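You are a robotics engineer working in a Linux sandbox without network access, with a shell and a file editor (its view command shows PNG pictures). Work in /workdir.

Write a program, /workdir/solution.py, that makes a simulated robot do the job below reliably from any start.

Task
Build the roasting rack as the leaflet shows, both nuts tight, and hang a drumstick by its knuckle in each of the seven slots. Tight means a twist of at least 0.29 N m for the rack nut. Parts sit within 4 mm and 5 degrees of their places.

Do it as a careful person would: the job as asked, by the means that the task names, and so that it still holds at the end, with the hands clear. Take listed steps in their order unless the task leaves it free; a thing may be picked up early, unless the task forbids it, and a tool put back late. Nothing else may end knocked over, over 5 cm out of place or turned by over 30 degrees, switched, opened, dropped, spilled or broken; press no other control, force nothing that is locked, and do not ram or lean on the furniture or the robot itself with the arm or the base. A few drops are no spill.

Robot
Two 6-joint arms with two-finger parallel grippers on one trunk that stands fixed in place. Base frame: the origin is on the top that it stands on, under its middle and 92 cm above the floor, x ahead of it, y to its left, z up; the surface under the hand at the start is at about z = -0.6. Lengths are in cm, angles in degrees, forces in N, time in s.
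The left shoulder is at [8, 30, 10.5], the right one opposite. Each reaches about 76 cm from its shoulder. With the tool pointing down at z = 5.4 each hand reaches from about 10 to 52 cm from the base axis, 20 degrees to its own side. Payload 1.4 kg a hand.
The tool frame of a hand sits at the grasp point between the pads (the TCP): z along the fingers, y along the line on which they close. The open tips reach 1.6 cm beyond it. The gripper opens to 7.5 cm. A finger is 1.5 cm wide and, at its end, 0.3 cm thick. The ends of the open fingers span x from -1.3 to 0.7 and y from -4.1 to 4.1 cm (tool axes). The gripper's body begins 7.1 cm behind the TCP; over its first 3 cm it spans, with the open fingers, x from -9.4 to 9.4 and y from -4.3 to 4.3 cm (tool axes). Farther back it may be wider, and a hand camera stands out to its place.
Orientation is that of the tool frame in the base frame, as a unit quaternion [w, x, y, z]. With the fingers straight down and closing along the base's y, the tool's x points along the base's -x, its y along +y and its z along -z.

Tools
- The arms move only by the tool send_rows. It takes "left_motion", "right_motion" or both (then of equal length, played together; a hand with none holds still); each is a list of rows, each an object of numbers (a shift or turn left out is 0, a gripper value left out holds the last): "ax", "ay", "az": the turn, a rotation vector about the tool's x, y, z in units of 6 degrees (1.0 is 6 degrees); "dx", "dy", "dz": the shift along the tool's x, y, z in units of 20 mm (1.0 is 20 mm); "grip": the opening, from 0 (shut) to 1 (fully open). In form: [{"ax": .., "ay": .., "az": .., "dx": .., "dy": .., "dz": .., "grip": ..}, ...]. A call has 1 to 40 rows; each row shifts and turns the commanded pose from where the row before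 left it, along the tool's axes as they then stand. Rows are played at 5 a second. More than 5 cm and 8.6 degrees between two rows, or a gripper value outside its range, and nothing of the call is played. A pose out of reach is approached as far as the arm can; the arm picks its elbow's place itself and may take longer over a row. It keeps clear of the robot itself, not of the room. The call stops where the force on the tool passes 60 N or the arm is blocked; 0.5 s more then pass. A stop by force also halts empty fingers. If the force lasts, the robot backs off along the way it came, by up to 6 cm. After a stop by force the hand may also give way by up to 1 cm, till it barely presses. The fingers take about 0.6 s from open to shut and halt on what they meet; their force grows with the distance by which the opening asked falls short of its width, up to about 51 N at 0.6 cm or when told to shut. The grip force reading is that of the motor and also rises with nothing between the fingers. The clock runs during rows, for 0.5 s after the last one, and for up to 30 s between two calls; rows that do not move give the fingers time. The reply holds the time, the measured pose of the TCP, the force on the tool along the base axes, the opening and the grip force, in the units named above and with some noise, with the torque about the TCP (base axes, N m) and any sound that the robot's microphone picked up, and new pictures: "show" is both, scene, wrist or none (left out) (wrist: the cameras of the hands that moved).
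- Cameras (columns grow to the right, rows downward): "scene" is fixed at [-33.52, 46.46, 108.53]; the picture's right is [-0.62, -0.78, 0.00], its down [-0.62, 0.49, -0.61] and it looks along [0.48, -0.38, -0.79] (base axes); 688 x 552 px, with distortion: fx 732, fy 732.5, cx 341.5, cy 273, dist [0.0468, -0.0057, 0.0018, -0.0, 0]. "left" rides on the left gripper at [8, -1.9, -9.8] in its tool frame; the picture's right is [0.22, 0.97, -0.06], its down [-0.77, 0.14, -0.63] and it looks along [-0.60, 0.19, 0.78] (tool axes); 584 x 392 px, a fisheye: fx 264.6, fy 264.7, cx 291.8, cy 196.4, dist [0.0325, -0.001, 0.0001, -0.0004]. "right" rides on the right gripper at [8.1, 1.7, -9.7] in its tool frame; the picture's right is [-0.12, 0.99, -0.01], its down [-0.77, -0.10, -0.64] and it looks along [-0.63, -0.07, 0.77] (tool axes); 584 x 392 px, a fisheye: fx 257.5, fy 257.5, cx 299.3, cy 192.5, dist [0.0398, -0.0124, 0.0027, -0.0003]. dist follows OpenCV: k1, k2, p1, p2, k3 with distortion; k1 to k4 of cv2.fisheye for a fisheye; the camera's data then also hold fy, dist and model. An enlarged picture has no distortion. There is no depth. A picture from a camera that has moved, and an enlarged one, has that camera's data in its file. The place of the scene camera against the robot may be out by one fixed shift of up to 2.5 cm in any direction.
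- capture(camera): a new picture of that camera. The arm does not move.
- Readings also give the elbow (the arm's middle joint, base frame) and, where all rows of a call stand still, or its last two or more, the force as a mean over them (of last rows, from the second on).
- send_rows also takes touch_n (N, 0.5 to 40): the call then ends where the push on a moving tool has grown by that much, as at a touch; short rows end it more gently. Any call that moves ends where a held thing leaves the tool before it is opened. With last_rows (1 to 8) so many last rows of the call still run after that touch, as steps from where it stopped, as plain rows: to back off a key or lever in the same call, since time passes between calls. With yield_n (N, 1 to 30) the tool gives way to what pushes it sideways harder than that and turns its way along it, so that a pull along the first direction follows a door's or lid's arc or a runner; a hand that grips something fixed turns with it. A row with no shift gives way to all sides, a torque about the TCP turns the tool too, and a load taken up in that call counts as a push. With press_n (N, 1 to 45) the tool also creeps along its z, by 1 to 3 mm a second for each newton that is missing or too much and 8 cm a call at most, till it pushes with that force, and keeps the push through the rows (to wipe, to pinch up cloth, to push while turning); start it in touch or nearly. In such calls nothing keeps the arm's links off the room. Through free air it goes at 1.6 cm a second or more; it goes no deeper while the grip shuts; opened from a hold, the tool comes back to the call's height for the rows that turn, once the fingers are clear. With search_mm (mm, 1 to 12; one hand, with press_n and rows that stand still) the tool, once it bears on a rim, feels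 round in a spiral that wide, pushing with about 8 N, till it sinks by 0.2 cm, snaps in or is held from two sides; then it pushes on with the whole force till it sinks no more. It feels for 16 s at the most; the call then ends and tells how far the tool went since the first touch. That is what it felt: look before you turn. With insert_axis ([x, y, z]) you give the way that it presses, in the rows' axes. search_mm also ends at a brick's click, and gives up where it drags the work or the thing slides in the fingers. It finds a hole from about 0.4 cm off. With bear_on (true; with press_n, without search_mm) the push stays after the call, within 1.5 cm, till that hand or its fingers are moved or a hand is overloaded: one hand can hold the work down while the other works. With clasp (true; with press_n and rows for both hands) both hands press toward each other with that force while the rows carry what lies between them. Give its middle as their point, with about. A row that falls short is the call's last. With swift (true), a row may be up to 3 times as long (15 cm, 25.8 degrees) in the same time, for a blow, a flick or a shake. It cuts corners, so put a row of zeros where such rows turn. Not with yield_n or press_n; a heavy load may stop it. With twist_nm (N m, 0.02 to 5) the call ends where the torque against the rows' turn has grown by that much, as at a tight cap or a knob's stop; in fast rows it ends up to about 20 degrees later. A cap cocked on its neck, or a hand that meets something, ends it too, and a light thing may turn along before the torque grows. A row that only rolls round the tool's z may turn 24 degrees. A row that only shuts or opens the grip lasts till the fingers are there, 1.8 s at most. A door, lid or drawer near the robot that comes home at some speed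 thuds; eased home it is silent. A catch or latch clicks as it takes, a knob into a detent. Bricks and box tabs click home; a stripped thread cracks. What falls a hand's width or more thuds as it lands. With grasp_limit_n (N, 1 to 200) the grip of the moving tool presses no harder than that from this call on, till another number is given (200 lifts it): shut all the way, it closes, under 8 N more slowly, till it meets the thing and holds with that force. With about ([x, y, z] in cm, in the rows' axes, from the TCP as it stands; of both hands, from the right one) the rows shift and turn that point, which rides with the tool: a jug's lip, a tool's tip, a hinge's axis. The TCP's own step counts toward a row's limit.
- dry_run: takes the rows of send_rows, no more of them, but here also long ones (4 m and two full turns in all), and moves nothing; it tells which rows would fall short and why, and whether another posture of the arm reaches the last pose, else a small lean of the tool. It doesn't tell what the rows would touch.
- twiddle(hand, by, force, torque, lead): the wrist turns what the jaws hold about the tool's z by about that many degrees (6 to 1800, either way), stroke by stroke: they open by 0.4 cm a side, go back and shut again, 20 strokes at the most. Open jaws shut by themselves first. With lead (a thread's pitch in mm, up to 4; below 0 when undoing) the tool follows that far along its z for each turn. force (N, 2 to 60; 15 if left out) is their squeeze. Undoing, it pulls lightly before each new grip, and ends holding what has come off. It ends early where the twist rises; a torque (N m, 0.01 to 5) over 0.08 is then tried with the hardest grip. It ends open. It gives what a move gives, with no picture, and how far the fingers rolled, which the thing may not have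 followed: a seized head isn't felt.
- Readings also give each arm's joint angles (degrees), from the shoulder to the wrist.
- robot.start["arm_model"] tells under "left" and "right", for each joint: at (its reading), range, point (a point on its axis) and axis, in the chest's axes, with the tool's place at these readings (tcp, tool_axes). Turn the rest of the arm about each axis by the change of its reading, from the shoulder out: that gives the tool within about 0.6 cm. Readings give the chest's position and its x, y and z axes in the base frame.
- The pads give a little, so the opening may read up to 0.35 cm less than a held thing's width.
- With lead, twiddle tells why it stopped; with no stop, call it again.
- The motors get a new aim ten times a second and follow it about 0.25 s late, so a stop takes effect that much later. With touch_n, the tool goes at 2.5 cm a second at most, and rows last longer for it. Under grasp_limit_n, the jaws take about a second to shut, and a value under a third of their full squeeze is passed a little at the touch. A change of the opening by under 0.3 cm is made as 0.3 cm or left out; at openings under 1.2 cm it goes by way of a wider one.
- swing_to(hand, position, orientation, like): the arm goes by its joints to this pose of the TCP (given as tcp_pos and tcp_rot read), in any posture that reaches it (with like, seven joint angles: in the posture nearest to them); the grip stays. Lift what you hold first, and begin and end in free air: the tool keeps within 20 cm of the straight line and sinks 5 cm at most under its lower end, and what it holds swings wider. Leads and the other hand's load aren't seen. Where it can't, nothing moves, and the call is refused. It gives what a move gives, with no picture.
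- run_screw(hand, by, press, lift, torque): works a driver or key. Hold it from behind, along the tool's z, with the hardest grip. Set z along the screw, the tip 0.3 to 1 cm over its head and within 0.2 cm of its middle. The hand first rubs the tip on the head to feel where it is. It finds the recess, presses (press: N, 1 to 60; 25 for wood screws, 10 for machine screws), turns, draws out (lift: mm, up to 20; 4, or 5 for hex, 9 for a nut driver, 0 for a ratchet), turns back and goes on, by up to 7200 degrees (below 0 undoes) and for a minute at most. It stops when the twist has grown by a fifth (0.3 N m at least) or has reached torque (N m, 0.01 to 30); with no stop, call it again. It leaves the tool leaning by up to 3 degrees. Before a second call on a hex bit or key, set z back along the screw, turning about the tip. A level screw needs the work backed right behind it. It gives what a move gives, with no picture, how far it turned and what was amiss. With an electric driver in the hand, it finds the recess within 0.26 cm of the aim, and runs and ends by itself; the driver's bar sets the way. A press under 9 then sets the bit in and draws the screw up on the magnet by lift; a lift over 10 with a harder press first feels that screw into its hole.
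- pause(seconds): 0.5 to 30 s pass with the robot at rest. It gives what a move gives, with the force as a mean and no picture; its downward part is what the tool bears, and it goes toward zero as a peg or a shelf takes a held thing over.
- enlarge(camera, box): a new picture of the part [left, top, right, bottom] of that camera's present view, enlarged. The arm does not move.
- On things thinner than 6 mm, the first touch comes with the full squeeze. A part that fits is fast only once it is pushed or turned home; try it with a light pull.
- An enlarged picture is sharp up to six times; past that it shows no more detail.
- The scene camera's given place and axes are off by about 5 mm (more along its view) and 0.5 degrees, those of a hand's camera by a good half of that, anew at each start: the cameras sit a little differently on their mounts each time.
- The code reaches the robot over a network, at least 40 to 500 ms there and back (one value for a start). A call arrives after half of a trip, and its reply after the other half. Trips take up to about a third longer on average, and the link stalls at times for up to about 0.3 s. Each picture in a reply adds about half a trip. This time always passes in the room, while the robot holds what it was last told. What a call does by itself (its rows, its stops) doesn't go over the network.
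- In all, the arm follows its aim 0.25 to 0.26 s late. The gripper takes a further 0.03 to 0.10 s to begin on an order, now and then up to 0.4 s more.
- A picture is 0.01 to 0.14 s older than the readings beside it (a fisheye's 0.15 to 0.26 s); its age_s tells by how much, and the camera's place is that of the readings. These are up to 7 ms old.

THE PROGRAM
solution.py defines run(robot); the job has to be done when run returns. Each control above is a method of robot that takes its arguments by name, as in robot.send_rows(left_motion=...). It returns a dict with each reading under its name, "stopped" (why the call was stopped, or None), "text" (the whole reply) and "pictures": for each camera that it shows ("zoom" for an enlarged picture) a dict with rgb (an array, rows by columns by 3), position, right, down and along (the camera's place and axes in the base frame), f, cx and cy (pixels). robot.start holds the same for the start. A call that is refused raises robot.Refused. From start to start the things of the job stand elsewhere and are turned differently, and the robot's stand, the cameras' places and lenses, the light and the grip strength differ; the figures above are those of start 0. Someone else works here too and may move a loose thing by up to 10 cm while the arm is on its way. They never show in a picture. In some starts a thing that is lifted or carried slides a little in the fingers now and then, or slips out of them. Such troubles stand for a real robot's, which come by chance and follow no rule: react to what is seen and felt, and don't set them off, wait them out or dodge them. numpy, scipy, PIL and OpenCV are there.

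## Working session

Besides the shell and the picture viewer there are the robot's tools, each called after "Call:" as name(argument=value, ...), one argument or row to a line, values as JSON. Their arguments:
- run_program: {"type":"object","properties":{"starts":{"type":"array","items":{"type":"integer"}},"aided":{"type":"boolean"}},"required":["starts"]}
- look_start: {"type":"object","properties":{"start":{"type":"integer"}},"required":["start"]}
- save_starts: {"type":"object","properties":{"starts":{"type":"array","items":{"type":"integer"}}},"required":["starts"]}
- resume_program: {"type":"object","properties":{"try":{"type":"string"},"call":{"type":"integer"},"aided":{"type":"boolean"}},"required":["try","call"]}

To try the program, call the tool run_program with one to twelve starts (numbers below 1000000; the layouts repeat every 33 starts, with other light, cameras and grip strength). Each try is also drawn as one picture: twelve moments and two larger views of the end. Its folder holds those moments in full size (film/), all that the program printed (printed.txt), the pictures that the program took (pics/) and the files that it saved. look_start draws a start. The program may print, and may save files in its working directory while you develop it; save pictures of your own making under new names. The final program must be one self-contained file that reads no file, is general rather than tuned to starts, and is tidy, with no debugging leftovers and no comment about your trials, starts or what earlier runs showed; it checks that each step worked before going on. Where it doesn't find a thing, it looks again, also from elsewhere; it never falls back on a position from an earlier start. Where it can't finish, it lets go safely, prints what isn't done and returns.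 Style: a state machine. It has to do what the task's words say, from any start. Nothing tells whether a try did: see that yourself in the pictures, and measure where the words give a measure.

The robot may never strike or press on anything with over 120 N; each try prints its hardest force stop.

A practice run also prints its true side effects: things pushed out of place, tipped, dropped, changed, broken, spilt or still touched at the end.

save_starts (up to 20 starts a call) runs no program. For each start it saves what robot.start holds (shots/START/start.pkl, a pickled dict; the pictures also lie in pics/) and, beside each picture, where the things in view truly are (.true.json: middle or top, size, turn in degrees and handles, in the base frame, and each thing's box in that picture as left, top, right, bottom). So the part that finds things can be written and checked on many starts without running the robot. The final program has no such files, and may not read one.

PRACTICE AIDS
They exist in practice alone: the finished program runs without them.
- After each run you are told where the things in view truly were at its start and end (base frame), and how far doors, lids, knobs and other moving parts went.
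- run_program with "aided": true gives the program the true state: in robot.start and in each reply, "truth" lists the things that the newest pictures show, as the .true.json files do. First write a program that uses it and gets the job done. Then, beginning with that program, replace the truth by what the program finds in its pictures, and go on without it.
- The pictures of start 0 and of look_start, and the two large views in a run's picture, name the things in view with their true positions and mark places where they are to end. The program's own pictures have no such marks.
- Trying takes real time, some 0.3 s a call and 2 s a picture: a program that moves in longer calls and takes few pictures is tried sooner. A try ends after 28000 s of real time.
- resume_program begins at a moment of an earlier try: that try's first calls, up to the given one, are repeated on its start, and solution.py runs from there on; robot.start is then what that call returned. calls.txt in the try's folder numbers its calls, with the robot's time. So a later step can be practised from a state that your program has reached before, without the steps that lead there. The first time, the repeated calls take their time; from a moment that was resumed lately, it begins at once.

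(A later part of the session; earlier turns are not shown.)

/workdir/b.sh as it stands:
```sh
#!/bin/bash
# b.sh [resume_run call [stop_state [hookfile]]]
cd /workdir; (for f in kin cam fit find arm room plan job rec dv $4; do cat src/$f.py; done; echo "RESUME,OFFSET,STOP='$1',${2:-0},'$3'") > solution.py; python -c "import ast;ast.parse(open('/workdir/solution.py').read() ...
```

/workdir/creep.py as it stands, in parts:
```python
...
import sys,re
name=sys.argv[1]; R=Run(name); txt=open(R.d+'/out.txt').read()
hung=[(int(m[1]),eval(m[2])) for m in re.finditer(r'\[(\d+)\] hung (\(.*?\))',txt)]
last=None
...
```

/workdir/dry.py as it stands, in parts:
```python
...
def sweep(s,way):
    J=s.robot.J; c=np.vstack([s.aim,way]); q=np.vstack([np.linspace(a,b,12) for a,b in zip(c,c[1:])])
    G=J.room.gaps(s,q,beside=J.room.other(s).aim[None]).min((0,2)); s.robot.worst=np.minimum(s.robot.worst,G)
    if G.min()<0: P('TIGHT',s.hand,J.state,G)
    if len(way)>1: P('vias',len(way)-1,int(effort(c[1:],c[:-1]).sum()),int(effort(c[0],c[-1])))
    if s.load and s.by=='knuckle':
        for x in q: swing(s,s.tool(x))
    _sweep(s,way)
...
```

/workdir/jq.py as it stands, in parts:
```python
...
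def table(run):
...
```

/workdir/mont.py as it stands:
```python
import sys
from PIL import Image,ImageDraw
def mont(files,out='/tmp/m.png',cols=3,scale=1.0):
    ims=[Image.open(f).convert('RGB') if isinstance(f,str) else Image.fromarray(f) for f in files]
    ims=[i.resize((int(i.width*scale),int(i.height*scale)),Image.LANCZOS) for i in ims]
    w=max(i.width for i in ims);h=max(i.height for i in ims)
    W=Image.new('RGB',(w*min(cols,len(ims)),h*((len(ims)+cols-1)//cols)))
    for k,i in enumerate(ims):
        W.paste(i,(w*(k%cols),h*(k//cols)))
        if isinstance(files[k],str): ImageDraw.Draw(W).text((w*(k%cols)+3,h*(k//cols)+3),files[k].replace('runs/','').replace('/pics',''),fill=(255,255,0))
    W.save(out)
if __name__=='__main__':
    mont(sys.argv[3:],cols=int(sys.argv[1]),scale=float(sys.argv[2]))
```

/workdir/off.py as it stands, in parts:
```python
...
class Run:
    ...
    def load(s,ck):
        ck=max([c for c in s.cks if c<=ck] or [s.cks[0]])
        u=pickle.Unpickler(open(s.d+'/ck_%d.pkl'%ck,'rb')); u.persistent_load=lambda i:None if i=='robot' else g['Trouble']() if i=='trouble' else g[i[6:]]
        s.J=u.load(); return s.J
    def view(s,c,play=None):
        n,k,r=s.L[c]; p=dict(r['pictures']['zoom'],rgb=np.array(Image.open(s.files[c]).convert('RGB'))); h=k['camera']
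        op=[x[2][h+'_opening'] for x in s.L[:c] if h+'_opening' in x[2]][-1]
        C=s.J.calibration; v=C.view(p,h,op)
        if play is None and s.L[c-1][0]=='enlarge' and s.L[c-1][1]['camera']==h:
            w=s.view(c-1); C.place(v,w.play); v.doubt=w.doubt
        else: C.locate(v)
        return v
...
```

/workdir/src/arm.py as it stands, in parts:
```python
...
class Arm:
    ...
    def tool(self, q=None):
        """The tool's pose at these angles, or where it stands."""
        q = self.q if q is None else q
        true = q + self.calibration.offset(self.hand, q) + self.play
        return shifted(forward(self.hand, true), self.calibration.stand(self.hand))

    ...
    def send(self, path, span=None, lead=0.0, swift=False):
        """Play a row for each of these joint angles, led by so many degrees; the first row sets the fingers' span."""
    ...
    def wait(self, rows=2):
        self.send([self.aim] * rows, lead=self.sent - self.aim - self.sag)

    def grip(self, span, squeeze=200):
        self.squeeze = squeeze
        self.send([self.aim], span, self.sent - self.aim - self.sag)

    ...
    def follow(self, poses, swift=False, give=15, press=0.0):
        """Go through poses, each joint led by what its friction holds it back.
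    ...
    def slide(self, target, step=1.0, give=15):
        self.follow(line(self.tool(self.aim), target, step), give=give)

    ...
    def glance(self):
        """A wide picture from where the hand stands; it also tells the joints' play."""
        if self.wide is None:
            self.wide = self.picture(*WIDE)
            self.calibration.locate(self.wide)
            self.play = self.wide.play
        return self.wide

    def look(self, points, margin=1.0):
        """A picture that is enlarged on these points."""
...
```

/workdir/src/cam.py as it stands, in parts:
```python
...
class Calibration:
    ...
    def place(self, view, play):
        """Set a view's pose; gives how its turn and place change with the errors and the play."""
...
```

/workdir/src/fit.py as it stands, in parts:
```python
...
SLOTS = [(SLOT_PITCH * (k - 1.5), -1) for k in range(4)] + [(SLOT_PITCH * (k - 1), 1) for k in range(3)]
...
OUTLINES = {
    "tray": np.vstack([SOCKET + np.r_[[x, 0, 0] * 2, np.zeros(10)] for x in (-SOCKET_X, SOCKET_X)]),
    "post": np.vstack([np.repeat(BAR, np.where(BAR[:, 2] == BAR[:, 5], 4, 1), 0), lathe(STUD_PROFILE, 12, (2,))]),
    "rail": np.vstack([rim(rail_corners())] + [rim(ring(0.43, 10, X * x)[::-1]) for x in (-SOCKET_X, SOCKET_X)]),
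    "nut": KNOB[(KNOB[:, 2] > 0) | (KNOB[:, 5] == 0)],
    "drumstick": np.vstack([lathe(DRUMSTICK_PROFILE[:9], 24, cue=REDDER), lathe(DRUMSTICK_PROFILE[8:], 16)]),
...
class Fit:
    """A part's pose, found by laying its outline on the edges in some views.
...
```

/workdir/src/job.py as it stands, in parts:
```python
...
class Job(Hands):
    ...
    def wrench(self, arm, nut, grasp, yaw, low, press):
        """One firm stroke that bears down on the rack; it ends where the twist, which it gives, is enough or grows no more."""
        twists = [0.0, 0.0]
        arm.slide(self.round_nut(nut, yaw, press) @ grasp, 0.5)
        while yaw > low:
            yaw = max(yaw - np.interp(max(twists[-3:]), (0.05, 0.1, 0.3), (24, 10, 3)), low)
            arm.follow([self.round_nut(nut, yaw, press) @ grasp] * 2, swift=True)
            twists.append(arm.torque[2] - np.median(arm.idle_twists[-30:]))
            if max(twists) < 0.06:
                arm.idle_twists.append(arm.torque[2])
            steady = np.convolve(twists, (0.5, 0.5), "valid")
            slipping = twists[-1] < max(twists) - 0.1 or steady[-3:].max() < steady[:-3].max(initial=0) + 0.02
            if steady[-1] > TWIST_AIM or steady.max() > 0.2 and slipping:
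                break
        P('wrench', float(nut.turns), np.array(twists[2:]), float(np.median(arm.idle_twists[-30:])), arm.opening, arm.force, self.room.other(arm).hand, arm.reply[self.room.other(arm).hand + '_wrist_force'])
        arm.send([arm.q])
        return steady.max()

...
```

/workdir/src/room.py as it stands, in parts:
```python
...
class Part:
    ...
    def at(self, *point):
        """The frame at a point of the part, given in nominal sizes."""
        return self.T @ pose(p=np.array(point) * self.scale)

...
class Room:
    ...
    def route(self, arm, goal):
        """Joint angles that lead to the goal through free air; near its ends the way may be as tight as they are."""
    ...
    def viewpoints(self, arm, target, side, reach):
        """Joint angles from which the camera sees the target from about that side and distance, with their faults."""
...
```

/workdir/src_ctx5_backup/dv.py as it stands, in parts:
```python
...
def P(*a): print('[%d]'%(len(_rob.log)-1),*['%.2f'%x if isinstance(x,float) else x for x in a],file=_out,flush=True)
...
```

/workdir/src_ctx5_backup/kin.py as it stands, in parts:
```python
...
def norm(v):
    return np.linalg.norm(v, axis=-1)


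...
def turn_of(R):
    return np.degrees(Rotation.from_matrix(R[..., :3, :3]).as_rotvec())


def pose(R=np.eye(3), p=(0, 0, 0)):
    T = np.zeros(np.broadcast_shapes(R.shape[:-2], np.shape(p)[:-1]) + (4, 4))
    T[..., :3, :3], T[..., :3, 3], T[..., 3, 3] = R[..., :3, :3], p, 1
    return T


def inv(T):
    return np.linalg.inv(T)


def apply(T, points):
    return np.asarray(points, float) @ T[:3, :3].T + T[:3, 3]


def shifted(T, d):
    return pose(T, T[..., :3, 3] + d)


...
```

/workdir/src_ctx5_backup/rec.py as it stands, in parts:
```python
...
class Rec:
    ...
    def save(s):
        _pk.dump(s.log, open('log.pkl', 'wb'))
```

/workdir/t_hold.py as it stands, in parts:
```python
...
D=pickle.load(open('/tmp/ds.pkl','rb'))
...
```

```bash
cd /workdir && cat > creep2.py <<'E'
from off import *
import sys,re,warnings
warnings.simplefilter('ignore')
for name in sys.argv[1:]:
    R=Run(name); txt=open(R.d+'/out.txt').read()
    hung=[(int(m[1]),eval(m[2])) for m in re.finditer(r'\[(\d+)\] hung (\(.*?\))',txt)]
    held={int(m[1]):m[2] for m in re.finditer(r'\[(\d+)\] held (.*)',txt)}
    upr={int(m[1]):m[2] for m in re.finditer(r'\[(\d+)\] upright (.*)',txt)}
    last=None; D={}; RL={}
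    for c in R.calls:
        if c<hung[0][0]-1 or R.L[c-1][0]=='enlarge': continue
        ck=min([k for k in R.cks if k>=c] or [R.cks[-1]])
        if ck!=last: J=R.load(ck); last=ck
        v=R.view(c)
        if norm(v.eye-J.rail.T[:3,3])>26: continue
        f=Fit(OUTLINES['rail'],[v],J.rail.T,J.scale,pose(p=J.rail.T[:3,3]),(.25,.25,.02,.4,.4,1))
        if f.support<.5 or f.pieces<15: continue
        y=np.full(7,np.nan)
        for n,slot in enumerate(SLOTS):
            if not any(k<=c+1 and abs(sl[0]-slot[0])<.1 and sl[1]==slot[1] for k,sl in hung): continue
            g0=f.T@pose(p=np.array([slot[0],slot[1]*2.1,0])*J.scale)
            k=Fit(OUTLINES['knuckle'],[v],g0,J.scale,g0,(.1,.4,.02,1,1,0))
            if k.support>.65 and k.pieces>20: y[n]=(inv(f.T)@k.T)[1,3]/J.scale
        D[c]=y; RL[c]=f.T[:3,3]@J.rail.T[:3,1]
    print(name,'scale %.2f'%J.scale)
    nan=np.full(7,np.nan)
    for k,slot in hung:
        h=max(c for c in held if c<k); n=[i for i,s in enumerate(SLOTS) if abs(s[0]-slot[0])<.1 and s[1]==slot[1]][0]
        pre=[c for c in D if c<h-1][-2:]; post=[c for c in D if c>k][:2]
        a=np.nanmean([D[c] for c in pre] or [nan],0); b=D.get(h-1,nan); c_=D.get(k-1,nan); d=np.nanmean([D[c] for c in post] or [nan],0)
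        o=np.arange(7)!=n
        w=held[h].replace('[',' ').replace(']',' ').split(); u=upr[max(c for c in upr if c<k)].replace('[',' ').replace(']',' ').split() if upr else '0'*12
        hand='left' if R.L[h][1]['camera']=='left' else 'right'
        print(k,hand[0],slot,'lean %s sl %s t %s'%(u[7],u[2],u[4]),'up',w[1],'kz',w[4],'at',w[7],w[8],'F',R.L[h-2][2][hand+'_wrist_force'],'own %.2f %.2f'%(c_[n],d[n]),'| others in %.2f rel %.2f tot %.2f'%(np.nanmean((b-a)[o]),np.nanmean((c_-b)[o]),np.nanmean((d-a)[o])),flush=True)
E
export OMP_NUM_THREADS=1; python creep2.py 026_start58 026_start57 026_start41 > /tmp/c1.txt & python creep2.py 026_start45 026_start56 026_start42 026_start65 > /tmp/c2.txt; wait; cat /tmp/c1.txt /tmp/c2.txt
```

```text
026_start58 scale 0.95
791 l (-8.7, -1) lean 10 sl 3.05 t -0.07 up 0.47 kz 0.69 at -1.72 0.63 F [0.5, -0.8, 0.9] own -1.72 nan | others in nan rel nan tot nan
826 r (8.7, -1) lean 5 sl -1.59 t -0.07 up 0.00 kz 1.13 at -1.79 0.12 F [-0.6, -0.4, 0.6] own -1.84 -1.63 | others in nan rel nan tot nan
862 l (-2.9, -1) lean 20 sl 0.11 t 0.03 up 0.63 kz 0.61 at -1.68 0.76 F [-0.3, -1.6, 1.6] own -1.61 nan | others in -0.23 rel 0.07 tot -0.02
896 r (2.9, -1) lean 10 sl 4.62 t -0.04 up 0.38 kz 0.76 at -1.57 0.43 F [-0.4, 0.9, 0.4] own -1.70 -1.77 | others in -0.08 rel -0.33 tot nan
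932 l (-5.8, 1) lean 15 sl 1.78 t 0.04 up 0.42 kz 0.7 at 1.91 0.32 F [1.7, -2.4, 0.7] own 1.83 1.86 | others in 0.04 rel -0.27 tot -0.19
960 r (5.8, 1) lean 20 sl 0.81 t -0.19 up 0.86 kz 0.5 at 1.95 0.93 F [0.6, 1.5, 0.2] own 2.06 nan | others in 0.08 rel -0.08 tot -0.09
1017 r (0.0, 1) lean 10 sl -0.20 t -0.13 up 0.64 kz 0.55 at 1.79 0.69 F [1.2, 2.6, 1.5] own 2.04 2.05 | others in 0.02 rel -0.06 tot -0.02
1048 r (8.7, -1) lean 10 sl -0.20 t -0.13 up 0.05 kz 1.34 at -2.02 0.04 F [-2.0, -0.2, -1.2] own -1.84 nan | others in nan rel nan tot 0.01
1079 r (-2.9, -1) lean 10 sl -0.20 t -0.13 up 0.05 kz 1.42 at -1.99 0.06 F [0.4, 1.5, 0.9] own -1.92 -2.00 | others in 0.08 rel -0.03 tot -0.01
1108 l (-8.7, -1) lean 10 sl -0.20 t -0.13 up 0.05 kz 1.4 at -1.79 0.11 F [-2.2, 1.9, 0.0] own -1.65 -1.74 | others in 0.05 rel -0.01 tot 0.01
026_start57 scale 0.99
724 r (8.7, -1) lean 10 sl -3.53 t -0.09 up 0.68 kz 0.46 at -1.64 0.69 F [1.2, -0.2, 0.1] own -1.73 -1.71 | others in nan rel nan tot nan
761 r (-2.9, -1) lean 15 sl -1.61 t -0.08 up 0.73 kz 0.44 at -1.66 0.75 F [1.5, 0.5, 1.1] own -1.73 -1.93 | others in -0.03 rel -0.19 tot -0.48
796 r (2.9, -1) lean 20 sl -0.39 t -0.08 up 0.56 kz 0.68 at -1.72 0.62 F [-1.3, 0.1, -2.1] own -1.70 nan | others in 0.00 rel 0.23 tot nan
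830 r (-8.7, -1) lean -20 sl 1.35 t -0.20 up 0.30 kz 1.06 at -1.89 0.33 F [0.4, -0.3, 1.0] own -2.31 -2.36 | others in 0.02 rel -0.22 tot -0.33
872 l (-5.8, 1) lean 40 sl 1.16 t -0.07 up 0.54 kz 0.83 at 2.09 0.68 F [1.8, -5.3, 2.8] own 1.85 1.74 | others in 0.01 rel 0.19 tot 0.11
905 r (5.8, 1) lean 35 sl 6.51 t 0.30 up 0.22 kz 1.18 at 1.98 0.39 F [0.8, 0.0, -0.6] own 1.95 1.90 | others in 0.13 rel -0.09 tot -0.10
956 r (0.0, 1) lean -20 sl 3.84 t -0.06 up 0.26 kz 0.83 at 1.68 0.22 F [0.2, 0.6, -0.5] own 1.72 1.76 | others in -0.00 rel 0.01 tot -0.00
991 r (8.7, -1) lean -20 sl 3.84 t -0.06 up 0.05 kz 1.23 at -1.68 0.03 F [-1.8, 0.2, -1.8] own -1.78 -1.79 | others in 0.14 rel -0.07 tot -0.01
1023 r (-8.7, -1) lean -20 sl 3.84 t -0.06 up 0.05 kz 1.2 at -1.93 0.1 F [-2.3, -1.7, 0.1] own -1.76 -1.84 | others in 0.12 rel -0.07 tot -0.04
026_start41 scale 0.99
788 l (-8.7, -1) lean 10 sl -4.57 t 0.03 up 0.74 kz 0.31 at -1.79 0.97 F [0.5, -1.4, 1.3] own -1.81 nan | others in nan rel nan tot nan
824 r (2.9, -1) lean 5 sl -1.07 t 0.13 up 0.65 kz 0.49 at -1.62 0.84 F [-0.2, 1.5, 0.3] own -1.73 nan | others in nan rel -0.03 tot nan
858 r (8.7, -1) lean 5 sl -0.28 t 0.13 up 0.42 kz 0.8 at -1.62 0.42 F [1.5, 1.6, 0.3] own -1.76 nan | others in nan rel -0.17 tot nan
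895 l (-2.9, -1) lean 10 sl 1.53 t 0.04 up 0.44 kz 0.59 at -1.71 0.62 F [0.6, -1.6, -0.1] own -1.74 nan | others in -0.06 rel -0.05 tot nan
946 r (5.8, 1) lean 35 sl 3.91 t -0.00 up 0.97 kz 0.2 at 1.94 1.07 F [0.8, 0.1, -1.3] own 2.06 nan | others in 0.17 rel -0.15 tot nan
983 l (-5.8, 1) lean 25 sl 2.57 t 0.13 up 0.65 kz 0.77 at 1.99 0.68 F [0.7, -1.9, 1.2] own 1.87 nan | others in 0.12 rel -0.09 tot -0.14
026_start45 scale 0.95
701 l (-2.9, -1) lean 5 sl -2.13 t -0.12 up 0.34 kz 0.78 at -1.56 0.38 F [0.9, -1.7, 1.5] own -1.63 -1.70 | others in nan rel nan tot nan
731 r (8.7, -1) lean 20 sl -0.19 t -0.06 up 0.96 kz 0.27 at -1.99 1.01 F [-0.1, 0.9, 1.0] own -1.98 nan | others in nan rel nan tot 0.21
760 l (-8.7, -1) lean 20 sl 0.81 t -0.11 up 0.23 kz 1.02 at -1.63 0.29 F [-0.5, -0.8, -0.5] own -1.71 -1.84 | others in -0.20 rel 0.14 tot -0.20
801 r (2.9, -1) lean 20 sl 2.62 t -0.02 up 0.50 kz 0.62 at -1.95 0.49 F [-1.8, -1.6, -2.0] own -2.15 -2.05 | others in -0.43 rel -0.58 tot -0.89
836 r (5.8, 1) lean 20 sl 0.80 t 0.04 up 0.63 kz 0.54 at 1.95 0.53 F [0.0, -0.5, 0.6] own 1.90 nan | others in 0.04 rel -0.88 tot nan
940 l (-5.8, 1) lean 40 sl -0.08 t 0.04 up 0.58 kz 0.8 at 1.97 0.61 F [0.3, -1.7, 0.4] own 2.07 2.08 | others in 0.02 rel -0.00 tot nan
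973 r (0.0, 1) lean -20 sl 0.33 t 0.28 up 0.52 kz 0.91 at 1.6 0.56 F [0.2, -3.0, -1.4] own 2.36 2.36 | others in 0.02 rel 0.06 tot 0.07
1082 l (-8.7, -1) lean 30 sl -1.71 t 0.21 up 0.94 kz 0.62 at -1.64 0.94 F [0.5, -1.7, 0.0] own -1.83 -2.02 | others in 0.01 rel 0.09 tot 0.13
1155 l (-2.9, -1) lean 15 sl 0.46 t -0.12 up 0.70 kz 0.6 at -1.51 0.84 F [-0.1, -0.6, -0.4] own -1.57 nan | others in -0.04 rel -0.06 tot nan
026_start56 scale 1.08
671 r (8.7, -1) lean 15 sl 0.10 t -0.10 up 0.52 kz 0.52 at -1.66 0.69 F [0.6, 0.9, -0.3] own -1.72 -1.93 | others in nan rel nan tot nan
704 r (2.9, -1) lean 20 sl -3.09 t 0.13 up 0.54 kz 0.64 at -1.59 0.67 F [1.0, 2.5, 0.2] own -1.63 nan | others in 0.07 rel 0.11 tot nan
741 l (-8.7, -1) lean 15 sl 3.90 t -0.07 up 0.46 kz 0.66 at -1.81 0.51 F [0.6, -1.2, 1.1] own -1.99 -2.04 | others in nan rel nan tot nan
787 r (-2.9, -1) lean 40 sl 0.86 t 0.07 up 0.29 kz 0.89 at -1.73 0.29 F [-0.4, 0.3, 2.7] own -1.82 -1.75 | others in 0.00 rel -0.03 tot 0.06
831 r (5.8, 1) lean 20 sl 4.00 t 0.06 up 0.30 kz 0.75 at 2.14 0.37 F [-0.7, 0.2, -0.7] own 2.17 nan | others in 0.11 rel -0.09 tot -0.04
885 l (-5.8, 1) lean 10 sl -4.15 t -0.14 up 0.57 kz 0.6 at 1.9 0.58 F [1.7, -1.0, 3.0] own 1.82 1.86 | others in 0.01 rel 0.05 tot 0.07
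944 l (0.0, 1) lean 25 sl 3.58 t 0.04 up 0.39 kz 0.85 at 1.95 0.46 F [0.7, 0.1, -1.3] own 2.20 2.24 | others in -0.10 rel 0.00 tot -0.00
975 r (0.0, 1) lean 25 sl 3.58 t 0.04 up 0.05 kz 1.59 at 2.04 0.02 F [1.7, 0.0, 1.0] own 2.05 2.07 | others in -0.00 rel 0.05 tot 0.03
1008 r (5.8, 1) lean 25 sl 3.58 t 0.04 up 0.05 kz 1.63 at 2.03 0. F [1.8, 1.4, -0.6] own 2.04 2.04 | others in 0.06 rel -0.03 tot 0.02
026_start42 scale 1.05
818 r (-8.7, -1) lean 10 sl 0.55 t 0.00 up 0.27 kz 0.82 at -1.64 0.22 F [0.0, -0.1, -0.3] own -1.84 -1.77 | others in nan rel nan tot nan
883 r (-2.9, -1) lean 25 sl 6.14 t 0.01 up 0.42 kz 0.73 at -1.67 0.62 F [0.4, 1.8, 0.0] own -1.82 -1.78 | others in -0.00 rel -0.08 tot -0.03
966 r (2.9, -1) lean 30 sl 0.63 t -0.00 up 0.25 kz 0.86 at -1.77 0.1 F [-1.9, -0.8, -2.5] own -1.99 nan | others in -0.09 rel -0.25 tot nan
026_start65 scale 1.05
620 r (8.7, -1) lean 25 sl -0.25 t 0.13 up 0.46 kz 0.77 at -1.76 0.71 F [0.1, 0.4, 4.0] own -1.58 -1.35 | others in nan rel nan tot nan
655 r (-2.9, -1) lean 30 sl -0.48 t -0.12 up 0.64 kz 0.51 at -1.71 0.83 F [-0.7, -0.1, 5.4] own -1.72 nan | others in 0.02 rel -0.35 tot -0.00
697 l (-8.7, -1) lean 40 sl 2.43 t 0.10 up 0.40 kz 0.74 at -1.75 0.52 F [-0.3, 0.2, -1.9] own -1.63 nan | others in 0.08 rel -0.30 tot nan
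```

```bash
cd /workdir && python jq.py 026_start45 826 836 | cut -c1-170; python - <<'E'
from jq import *
for i,h,n,c,q,r,g in table('026_start45'):
    if i==829: print(repr(c.round(3).tolist()))
L=pickle.load(open('runs/026_start45/log.pkl','rb')); print([ (i,L[i][2].get('clock')) for i in range(826,838)])
E
ls runs/026_start45/ck_8*
cat > src/h2.py <<'E'
MODE=0
def HOOK(J):
    left,right=J.arms
    for a in J.arms: a.reply=_rob.start
    right.aim=right.sent=np.array(CMD); right.sag=np.zeros(6); right.span=0; right.squeeze=5; right.rest=right.aim; right.wide=None
    target=J.rail.at(0,-1,-3)[:3,3]
    _,_,q=min(J.room.viewpoints(left,target,J.rail.T[:3,:3]@(-.7,-.25,.6),26),key=lambda c:c[0])
    left.sweep(J.room.route(left,q)); left.wait(5)
    pts=apply(J.rail.T,np.array([(-10,-3,1),(10,-3,1),(10,3,1),(-9,-2,-9),(0,0,-9)]))
    V=[]; left.look(pts); box=_rob.log[-1][1]['box']; w=left.glance()
    def snap(tag,n=1):
        for _ in range(n):
            r=_rob.enlarge(camera='left',box=box); V.append((tag,r.get('clock'),r['pictures']['zoom']))
    snap('before',2)
    if MODE==0:
        right.send([right.q]); snap('relax'); right.grip(3.6*J.scale,5); snap('open',8)
    if MODE==1:
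        right.follow([right.tool()]*4,press=np.arange(1,5)/4*1.0); snap('press',2); right.grip(3.6*J.scale,5); snap('open',6); right.send([right.q]); snap('relax')
    if MODE==2:
        right.send([right.q]); snap('relax'); right.grip(right.opening+.38,1); snap('ajar',6); right.grip(3.6*J.scale,5); snap('open',3)
    right.slide(shifted(right.tool(),4.5*Z),.7,give=40); snap('up',4)
    ims=[]
    for tag,t,p in V:
        v=J.calibration.view(p,'left',left.opening); J.calibration.place(v,w.play); v.doubt=w.doubt
        f=Fit(OUTLINES['rail'],[v],J.rail.T,J.scale,pose(p=J.rail.T[:3,3]),(.25,.25,.02,.4,.4,1)); s=''
        for slot in SLOTS[:4]+SLOTS[6:]:
            g0=f.T@pose(p=np.array([slot[0],slot[1]*2.4,0])*J.scale)
            k=Fit(OUTLINES['knuckle'],[v],g0,J.scale,g0,(.1,.4,.02,1,1,0))
            s+='  %5.2f'%((inv(f.T)@k.T)[1,3]/J.scale) if k.support>.6 else '      ?'
        P(tag,t,s,'rail',(inv(J.rail.T)@f.T)[:3,3],turn_of(inv(J.rail.T)@f.T))
    raise KeyboardInterrupt
E
```

```text
826 r 1 q 56.9 -3.5 100.0 68.5 -7.6 -40.9 | c-q -0.1 -0.1 -0.8 -0.3 -0.0 -0.3 | p 21.0 -5.8 15.7 | F -1 -2 -3 tz 0.02 op 2.14  
827 r 1 q 56.9 -3.6 100.1 68.5 -7.7 -40.9 | c-q -0.3 -0.3 -0.4 -0.2 0.2 -0.0 | p 21.0 -5.8 15.8 | F 1 1 0 tz -0.02 op 2.14  
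828 r 5 q 60.6 -5.0 101.4 69.2 -8.5 -44.7 | c-q 0.3 -0.2 -0.2 0.3 -0.5 -0.6 | p 19.1 -5.5 15.7 | F 0 0 -1 tz 0.06 op 2.14  
829 r 2 q 60.8 -4.9 102.7 67.9 -8.7 -44.9 | c-q -0.0 0.6 -0.1 -0.4 -0.2 -0.0 | p 19.1 -5.5 15.1 | F 0 -0 1 tz 0.03 op 2.14  
832 r 1 q 60.7 -4.9 102.7 67.9 -8.5 -44.8 | c-q 0.0 0.0 -0.3 -0.2 -0.2 -0.4 | p 19.1 -5.5 15.1 | F 1 -0 -0 tz 0.01 op 2.14  
833 r 1 q 60.7 -4.9 102.7 67.9 -8.5 -45.1 | c-q 0.0 -0.0 -0.3 -0.2 -0.2 -0.1 | p 19.1 -5.4 15.1 | F 0 -0 -0 tz 0.01 op 3.46 G3.4 
834 r 7 q 60.7 -3.3 90.9 77.7 -8.5 -45.0 | c-q 0.1 0.9 -1.2 0.7 0.1 -0.6 | p 19.1 -5.4 19.6 | F -1 -2 -2 tz 0.02 op 3.46  
[60.753, -4.242, 102.557, 67.559, -8.893, -44.958]
[(826, 1486.3), (827, 1487.5), (828, 1489.3), (829, 1490.6), (830, None), (831, None), (832, 1492.9), (833, 1494.2), (834, 1496.5), (835, None), (836, None), (837, 1499.4)]
runs/026_start45/ck_801.pkl
runs/026_start45/ck_836.pkl
runs/026_start45/ck_872.pkl
```

```bash
cd /workdir && sed -i '1i CMD=[60.753, -4.242, 102.557, 67.559, -8.893, -44.958]' src/h2.py && ./b.sh 026_start45 801 "" h2; head -3 runs/026_start45/calls.txt | cut -c1-200; grep -E "^ *(828|829|830)\b" runs/026_start45/calls.txt | cut -c1-160
```

```text
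1 1.3 s send_rows
2 4.2 s send_rows
3 5.4 s send_rows
828 1489.3 s send_rows
829 1490.6 s send_rows
830 1491.0 s enlarge
```

Call:
resume_program(
  try="026_start45",
  call=829,
)

```text
start 45: the program ran to its end; ended at 1510 s after 22 calls; force stops 0; side effects: drumstick is still touched; picture: runs/027_start45/film.png
truly, at the start (base frame, cm): drip tray middle [19.1, 0.7, 1.2], turned -104.0 degrees; rack post middle [38.1, 9.8, 7.7], turned 75.0 degrees; rack post middle [32.6, -11.3, 7.7], turned 75.0 degrees; slotted rail middle [42.4, -3.0, 1.9], turned 75.0 degrees; chicken drumstick middle [21.9, 24.4, 2.2], turned -16.0 degrees; chicken drumstick middle [29.8, 24.5, 2.2], turned 5.0 degrees; chicken drumstick middle [35.7, 22.3, 2.2], turned -5.0 degrees; chicken drumstick middle [18.1, -26.1, 2.1], turned -3.0 degrees; chicken drumstick middle [25.5, -26.5, 2.1], turned -3.0 degrees; chicken drumstick middle [32.9, -26.9, 2.1], turned -3.0 degrees; chicken drumstick middle [40.2, -27.3, 2.1], turned -3.0 degrees; rack nut middle [38.1, 2.8, 1.4], turned -15.0 degrees; rack nut middle [33.7, -6.0, 1.4], turned -171.0 degrees; long chicken board middle [30.7, -28.1, 0.2], turned -108.0 degrees; short chicken board middle [27.9, 24.1, 0.2], turned -95.0 degrees; kettle switch middle [38.1, 41.9, 3.6], turned to 0.0 degrees (shut 0.0, open 14.0)
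truly, at the end (base frame, cm): drip tray middle [19.1, 0.7, 1.2], turned -104.0 degrees; rack post middle [21.9, 11.8, 7.3], turned -18.0 degrees; rack post middle [16.3, -10.5, 7.3], turned 163.0 degrees; slotted rail middle [19.2, 0.8, 13.2], turned -104.0 degrees; chicken drumstick middle [21.9, 24.4, 2.2], turned -16.0 degrees; chicken drumstick middle [12.1, 10.5, 2.5], turned 75.0 degrees; chicken drumstick middle [11.2, 6.0, 2.6], turned 77.0 degrees; chicken drumstick middle [18.1, -26.1, 2.1], turned -3.0 degrees; chicken drumstick middle [9.9, 1.0, 2.5], turned -89.0 degrees; chicken drumstick middle [9.4, -4.7, 3.1], turned -99.0 degrees; chicken drumstick middle [19.6, -4.9, 8.9], turned 96.0 degrees; rack nut middle [16.3, -10.5, 14.1], turned -112.0 degrees; rack nut middle [22.0, 11.8, 14.1], turned 106.0 degrees; short chicken board middle [27.9, 24.1, 0.2], turned -95.0 degrees; rack parts board middle [39.4, -1.8, 1.2], turned -105.0 degrees; long chicken board middle [30.7, -28.1, 0.2], turned -108.0 degrees
truly, parts that move: kettle switch turns from 0 (shut) to 14 (open) degrees: 0 at the start, 0 to 0 on the way, 0 at the end; kettle lid turns from 0 (shut) to 82 (open) degrees: -0 at the start, -0 to -0 on the way, -0 at the end; front left burner knob turns from 0 (shut) to 180 (open) degrees: 0 at the start, 0 to 0 on the way, 0 at the end; top left unit drawer slides from 0 (shut) to 475 (open) mm: 0 at the start, 0 to 0 on the way, 0 at the end; back left burner knob turns from 0 (shut) to 180 (open) degrees: 0 at the start, 0 to 0 on the way, 0 at the end
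```

```bash
cd /workdir && ls && wc -l src/*.py && cat src/h2.py && ls runs/027_start45 && tail -60 runs/027_start45/out.txt
```

```text
a_.py
b.sh
ba.py
cal.py
creep.py
creep2.py
dev.py
drop.py
dry.py
dry.sh
ds.py
ed.py
feas.py
fv.py
jq.py
lag.py
lay.py
lean.py
lg.sh
mkds.py
mont.py
off.py
pc.py
pics
plot.py
runs
sfm.py
shots
solution.py
src
src_ctx5_backup
start0
sup.py
t_hold.py
t_k.py
t_n.py
t_tmp.py
t_tmp2.py
tf.py
tf.sh
v.py
   208 src/arm.py
   319 src/cam.py
    21 src/cam0.py
    45 src/dv.py
    36 src/e1.py
    27 src/e10.py
    54 src/e11.py
    18 src/e12.py
    54 src/e13.py
    23 src/e14.py
    43 src/e2.py
    34 src/e3.py
    41 src/e4.py
    29 src/e5.py
    26 src/e6.py
    31 src/e7.py
    11 src/e8.py
    37 src/e9.py
   122 src/find.py
   194 src/fit.py
    24 src/h1.py
    32 src/h2.py
   746 src/job.py
   129 src/kin.py
   227 src/plan.py
    19 src/rec.py
   205 src/room.py
  2755 total
CMD=[60.753, -4.242, 102.557, 67.559, -8.893, -44.958]
MODE=0
def HOOK(J):
    left,right=J.arms
    for a in J.arms: a.reply=_rob.start
    right.aim=right.sent=np.array(CMD); right.sag=np.zeros(6); right.span=0; right.squeeze=5; right.rest=right.aim; right.wide=None
    target=J.rail.at(0,-1,-3)[:3,3]
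    _,_,q=min(J.room.viewpoints(left,target,J.rail.T[:3,:3]@(-.7,-.25,.6),26),key=lambda c:c[0])
    left.sweep(J.room.route(left,q)); left.wait(5)
    pts=apply(J.rail.T,np.array([(-10,-3,1),(10,-3,1),(10,3,1),(-9,-2,-9),(0,0,-9)]))
    V=[]; left.look(pts); box=_rob.log[-1][1]['box']; w=left.glance()
    def snap(tag,n=1):
        for _ in range(n):
            r=_rob.enlarge(camera='left',box=box); V.append((tag,r.get('clock'),r['pictures']['zoom']))
    snap('before',2)
    if MODE==0:
        right.send([right.q]); snap('relax'); right.grip(3.6*J.scale,5); snap('open',8)
    if MODE==1:
        right.follow([right.tool()]*4,press=np.arange(1,5)/4*1.0); snap('press',2); right.grip(3.6*J.scale,5); snap('open',6); right.send([right.q]); snap('relax')
    if MODE==2:
        right.send([right.q]); snap('relax'); right.grip(right.opening+.38,1); snap('ajar',6); right.grip(3.6*J.scale,5); snap('open',3)
    right.slide(shifted(right.tool(),4.5*Z),.7,give=40); snap('up',4)
    ims=[]
    for tag,t,p in V:
        v=J.calibration.view(p,'left',left.opening); J.calibration.place(v,w.play); v.doubt=w.doubt
        f=Fit(OUTLINES['rail'],[v],J.rail.T,J.scale,pose(p=J.rail.T[:3,3]),(.25,.25,.02,.4,.4,1)); s=''
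        for slot in SLOTS[:4]+SLOTS[6:]:
            g0=f.T@pose(p=np.array([slot[0],slot[1]*2.4,0])*J.scale)
            k=Fit(OUTLINES['knuckle'],[v],g0,J.scale,g0,(.1,.4,.02,1,1,0))
            s+='  %5.2f'%((inv(f.T)@k.T)[1,3]/J.scale) if k.support>.6 else '      ?'
        P(tag,t,s,'rail',(inv(J.rail.T)@f.T)[:3,3],turn_of(inv(J.rail.T)@f.T))
    raise KeyboardInterrupt
calls.txt
film
film.png
log.pkl
out.txt
pics
printed.txt
solution.py
[0] STATE rise
[22] before None       ?      ?      ?      ?      ? rail [-0.02  0.09 -0.01] [-0.66 -0.15  0.09]
[22] before None       ?      ?      ?      ?      ? rail [-0.02  0.09 -0.01] [-0.67 -0.14  0.1 ]
[22] relax None       ?      ?      ?      ?      ? rail [-0.07  0.09 -0.01] [-0.76 -0.04  0.12]
[22] open None       ?      ?      ?      ?      ? rail [-0.05  0.05  0.  ] [-0.38 -0.06 -0.08]
[22] open None       ?      ?      ?      ?      ? rail [-0.05  0.05  0.  ] [-0.36 -0.07 -0.09]
[22] open None       ?      ?      ?      ?      ? rail [-0.06  0.05  0.  ] [-0.37 -0.06 -0.08]
[22] open None       ?      ?      ?      ?      ? rail [-0.05  0.05  0.  ] [-0.36 -0.06 -0.08]
[22] open None       ?      ?      ?      ?      ? rail [-0.06  0.05  0.  ] [-0.37 -0.06 -0.08]
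[22] open None       ?      ?      ?      ?      ? rail [-0.06  0.05  0.  ] [-0.38 -0.06 -0.07]
[22] open None       ?      ?      ?      ?      ? rail [-0.06  0.04  0.  ] [-0.36 -0.07 -0.08]
[22] open None       ?      ?      ?      ?      ? rail [-0.06  0.04  0.  ] [-0.39 -0.05 -0.07]
[22] up None       ?      ?      ?      ?   1.80 rail [-0.01  0.1  -0.01] [-0.78 -0.08  0.06]
[22] up None       ?      ?      ?      ?   1.79 rail [-0.01  0.1  -0.01] [-0.78 -0.09  0.05]
[22] up None       ?      ?      ?      ?   1.79 rail [-0.01  0.1  -0.01] [-0.78 -0.09  0.06]
[22] up None       ?      ?      ?      ?   1.79 rail [-0.01  0.1  -0.01] [-0.77 -0.1   0.05]
```

```bash
cd /workdir && ls runs/027_start45/pics | head -40; cat pc.py; python - <<'E'
from PIL import Image
import glob
fs=sorted(glob.glob('/workdir/runs/027_start45/pics/*.png'))
print(len(fs))
sel=[fs[i] for i in (0,1,3,4,len(fs)-5,len(fs)-1)]
W=584
m=Image.new('RGB',(3*W,2*W))
for i,f in enumerate(sel):
    m.paste(Image.open(f).convert('RGB'),((i%3)*W,(i//3)*W))
m.save('/tmp/m.png')
E
```

```text
892_zoom.json
892_zoom.png
893_zoom.json
893_zoom.png
894_zoom.json
894_zoom.png
895_zoom.json
895_zoom.png
897_zoom.json
897_zoom.png
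899_zoom.json
899_zoom.png
900_zoom.json
900_zoom.png
901_zoom.json
901_zoom.png
902_zoom.json
902_zoom.png
903_zoom.json
903_zoom.png
904_zoom.json
904_zoom.png
905_zoom.json
905_zoom.png
906_zoom.json
906_zoom.png
908_zoom.json
908_zoom.png
909_zoom.json
909_zoom.png
910_zoom.json
910_zoom.png
911_zoom.json
911_zoom.png
# pc.py run cols scale call... : montage of the pictures of these calls
import sys,pickle,glob,os
from mont import mont
d='runs/'+sys.argv[1]; L=pickle.load(open(d+'/log.pkl','rb'))
fs=sorted(glob.glob(d+'/pics/*_zoom.png'),key=lambda f:int(os.path.basename(f).split('_')[0]))
calls=[i for i,(n,k,r) in enumerate(L) if i and 'zoom' in r['pictures']]
fs=fs[len(fs)-len(calls):] if len(fs)>len(calls) else fs
m=dict(zip(calls,fs))
mont([m[min(calls,key=lambda c:abs(c-int(a)))] for a in sys.argv[4:]],cols=int(sys.argv[2]),scale=float(sys.argv[3]))
17
```

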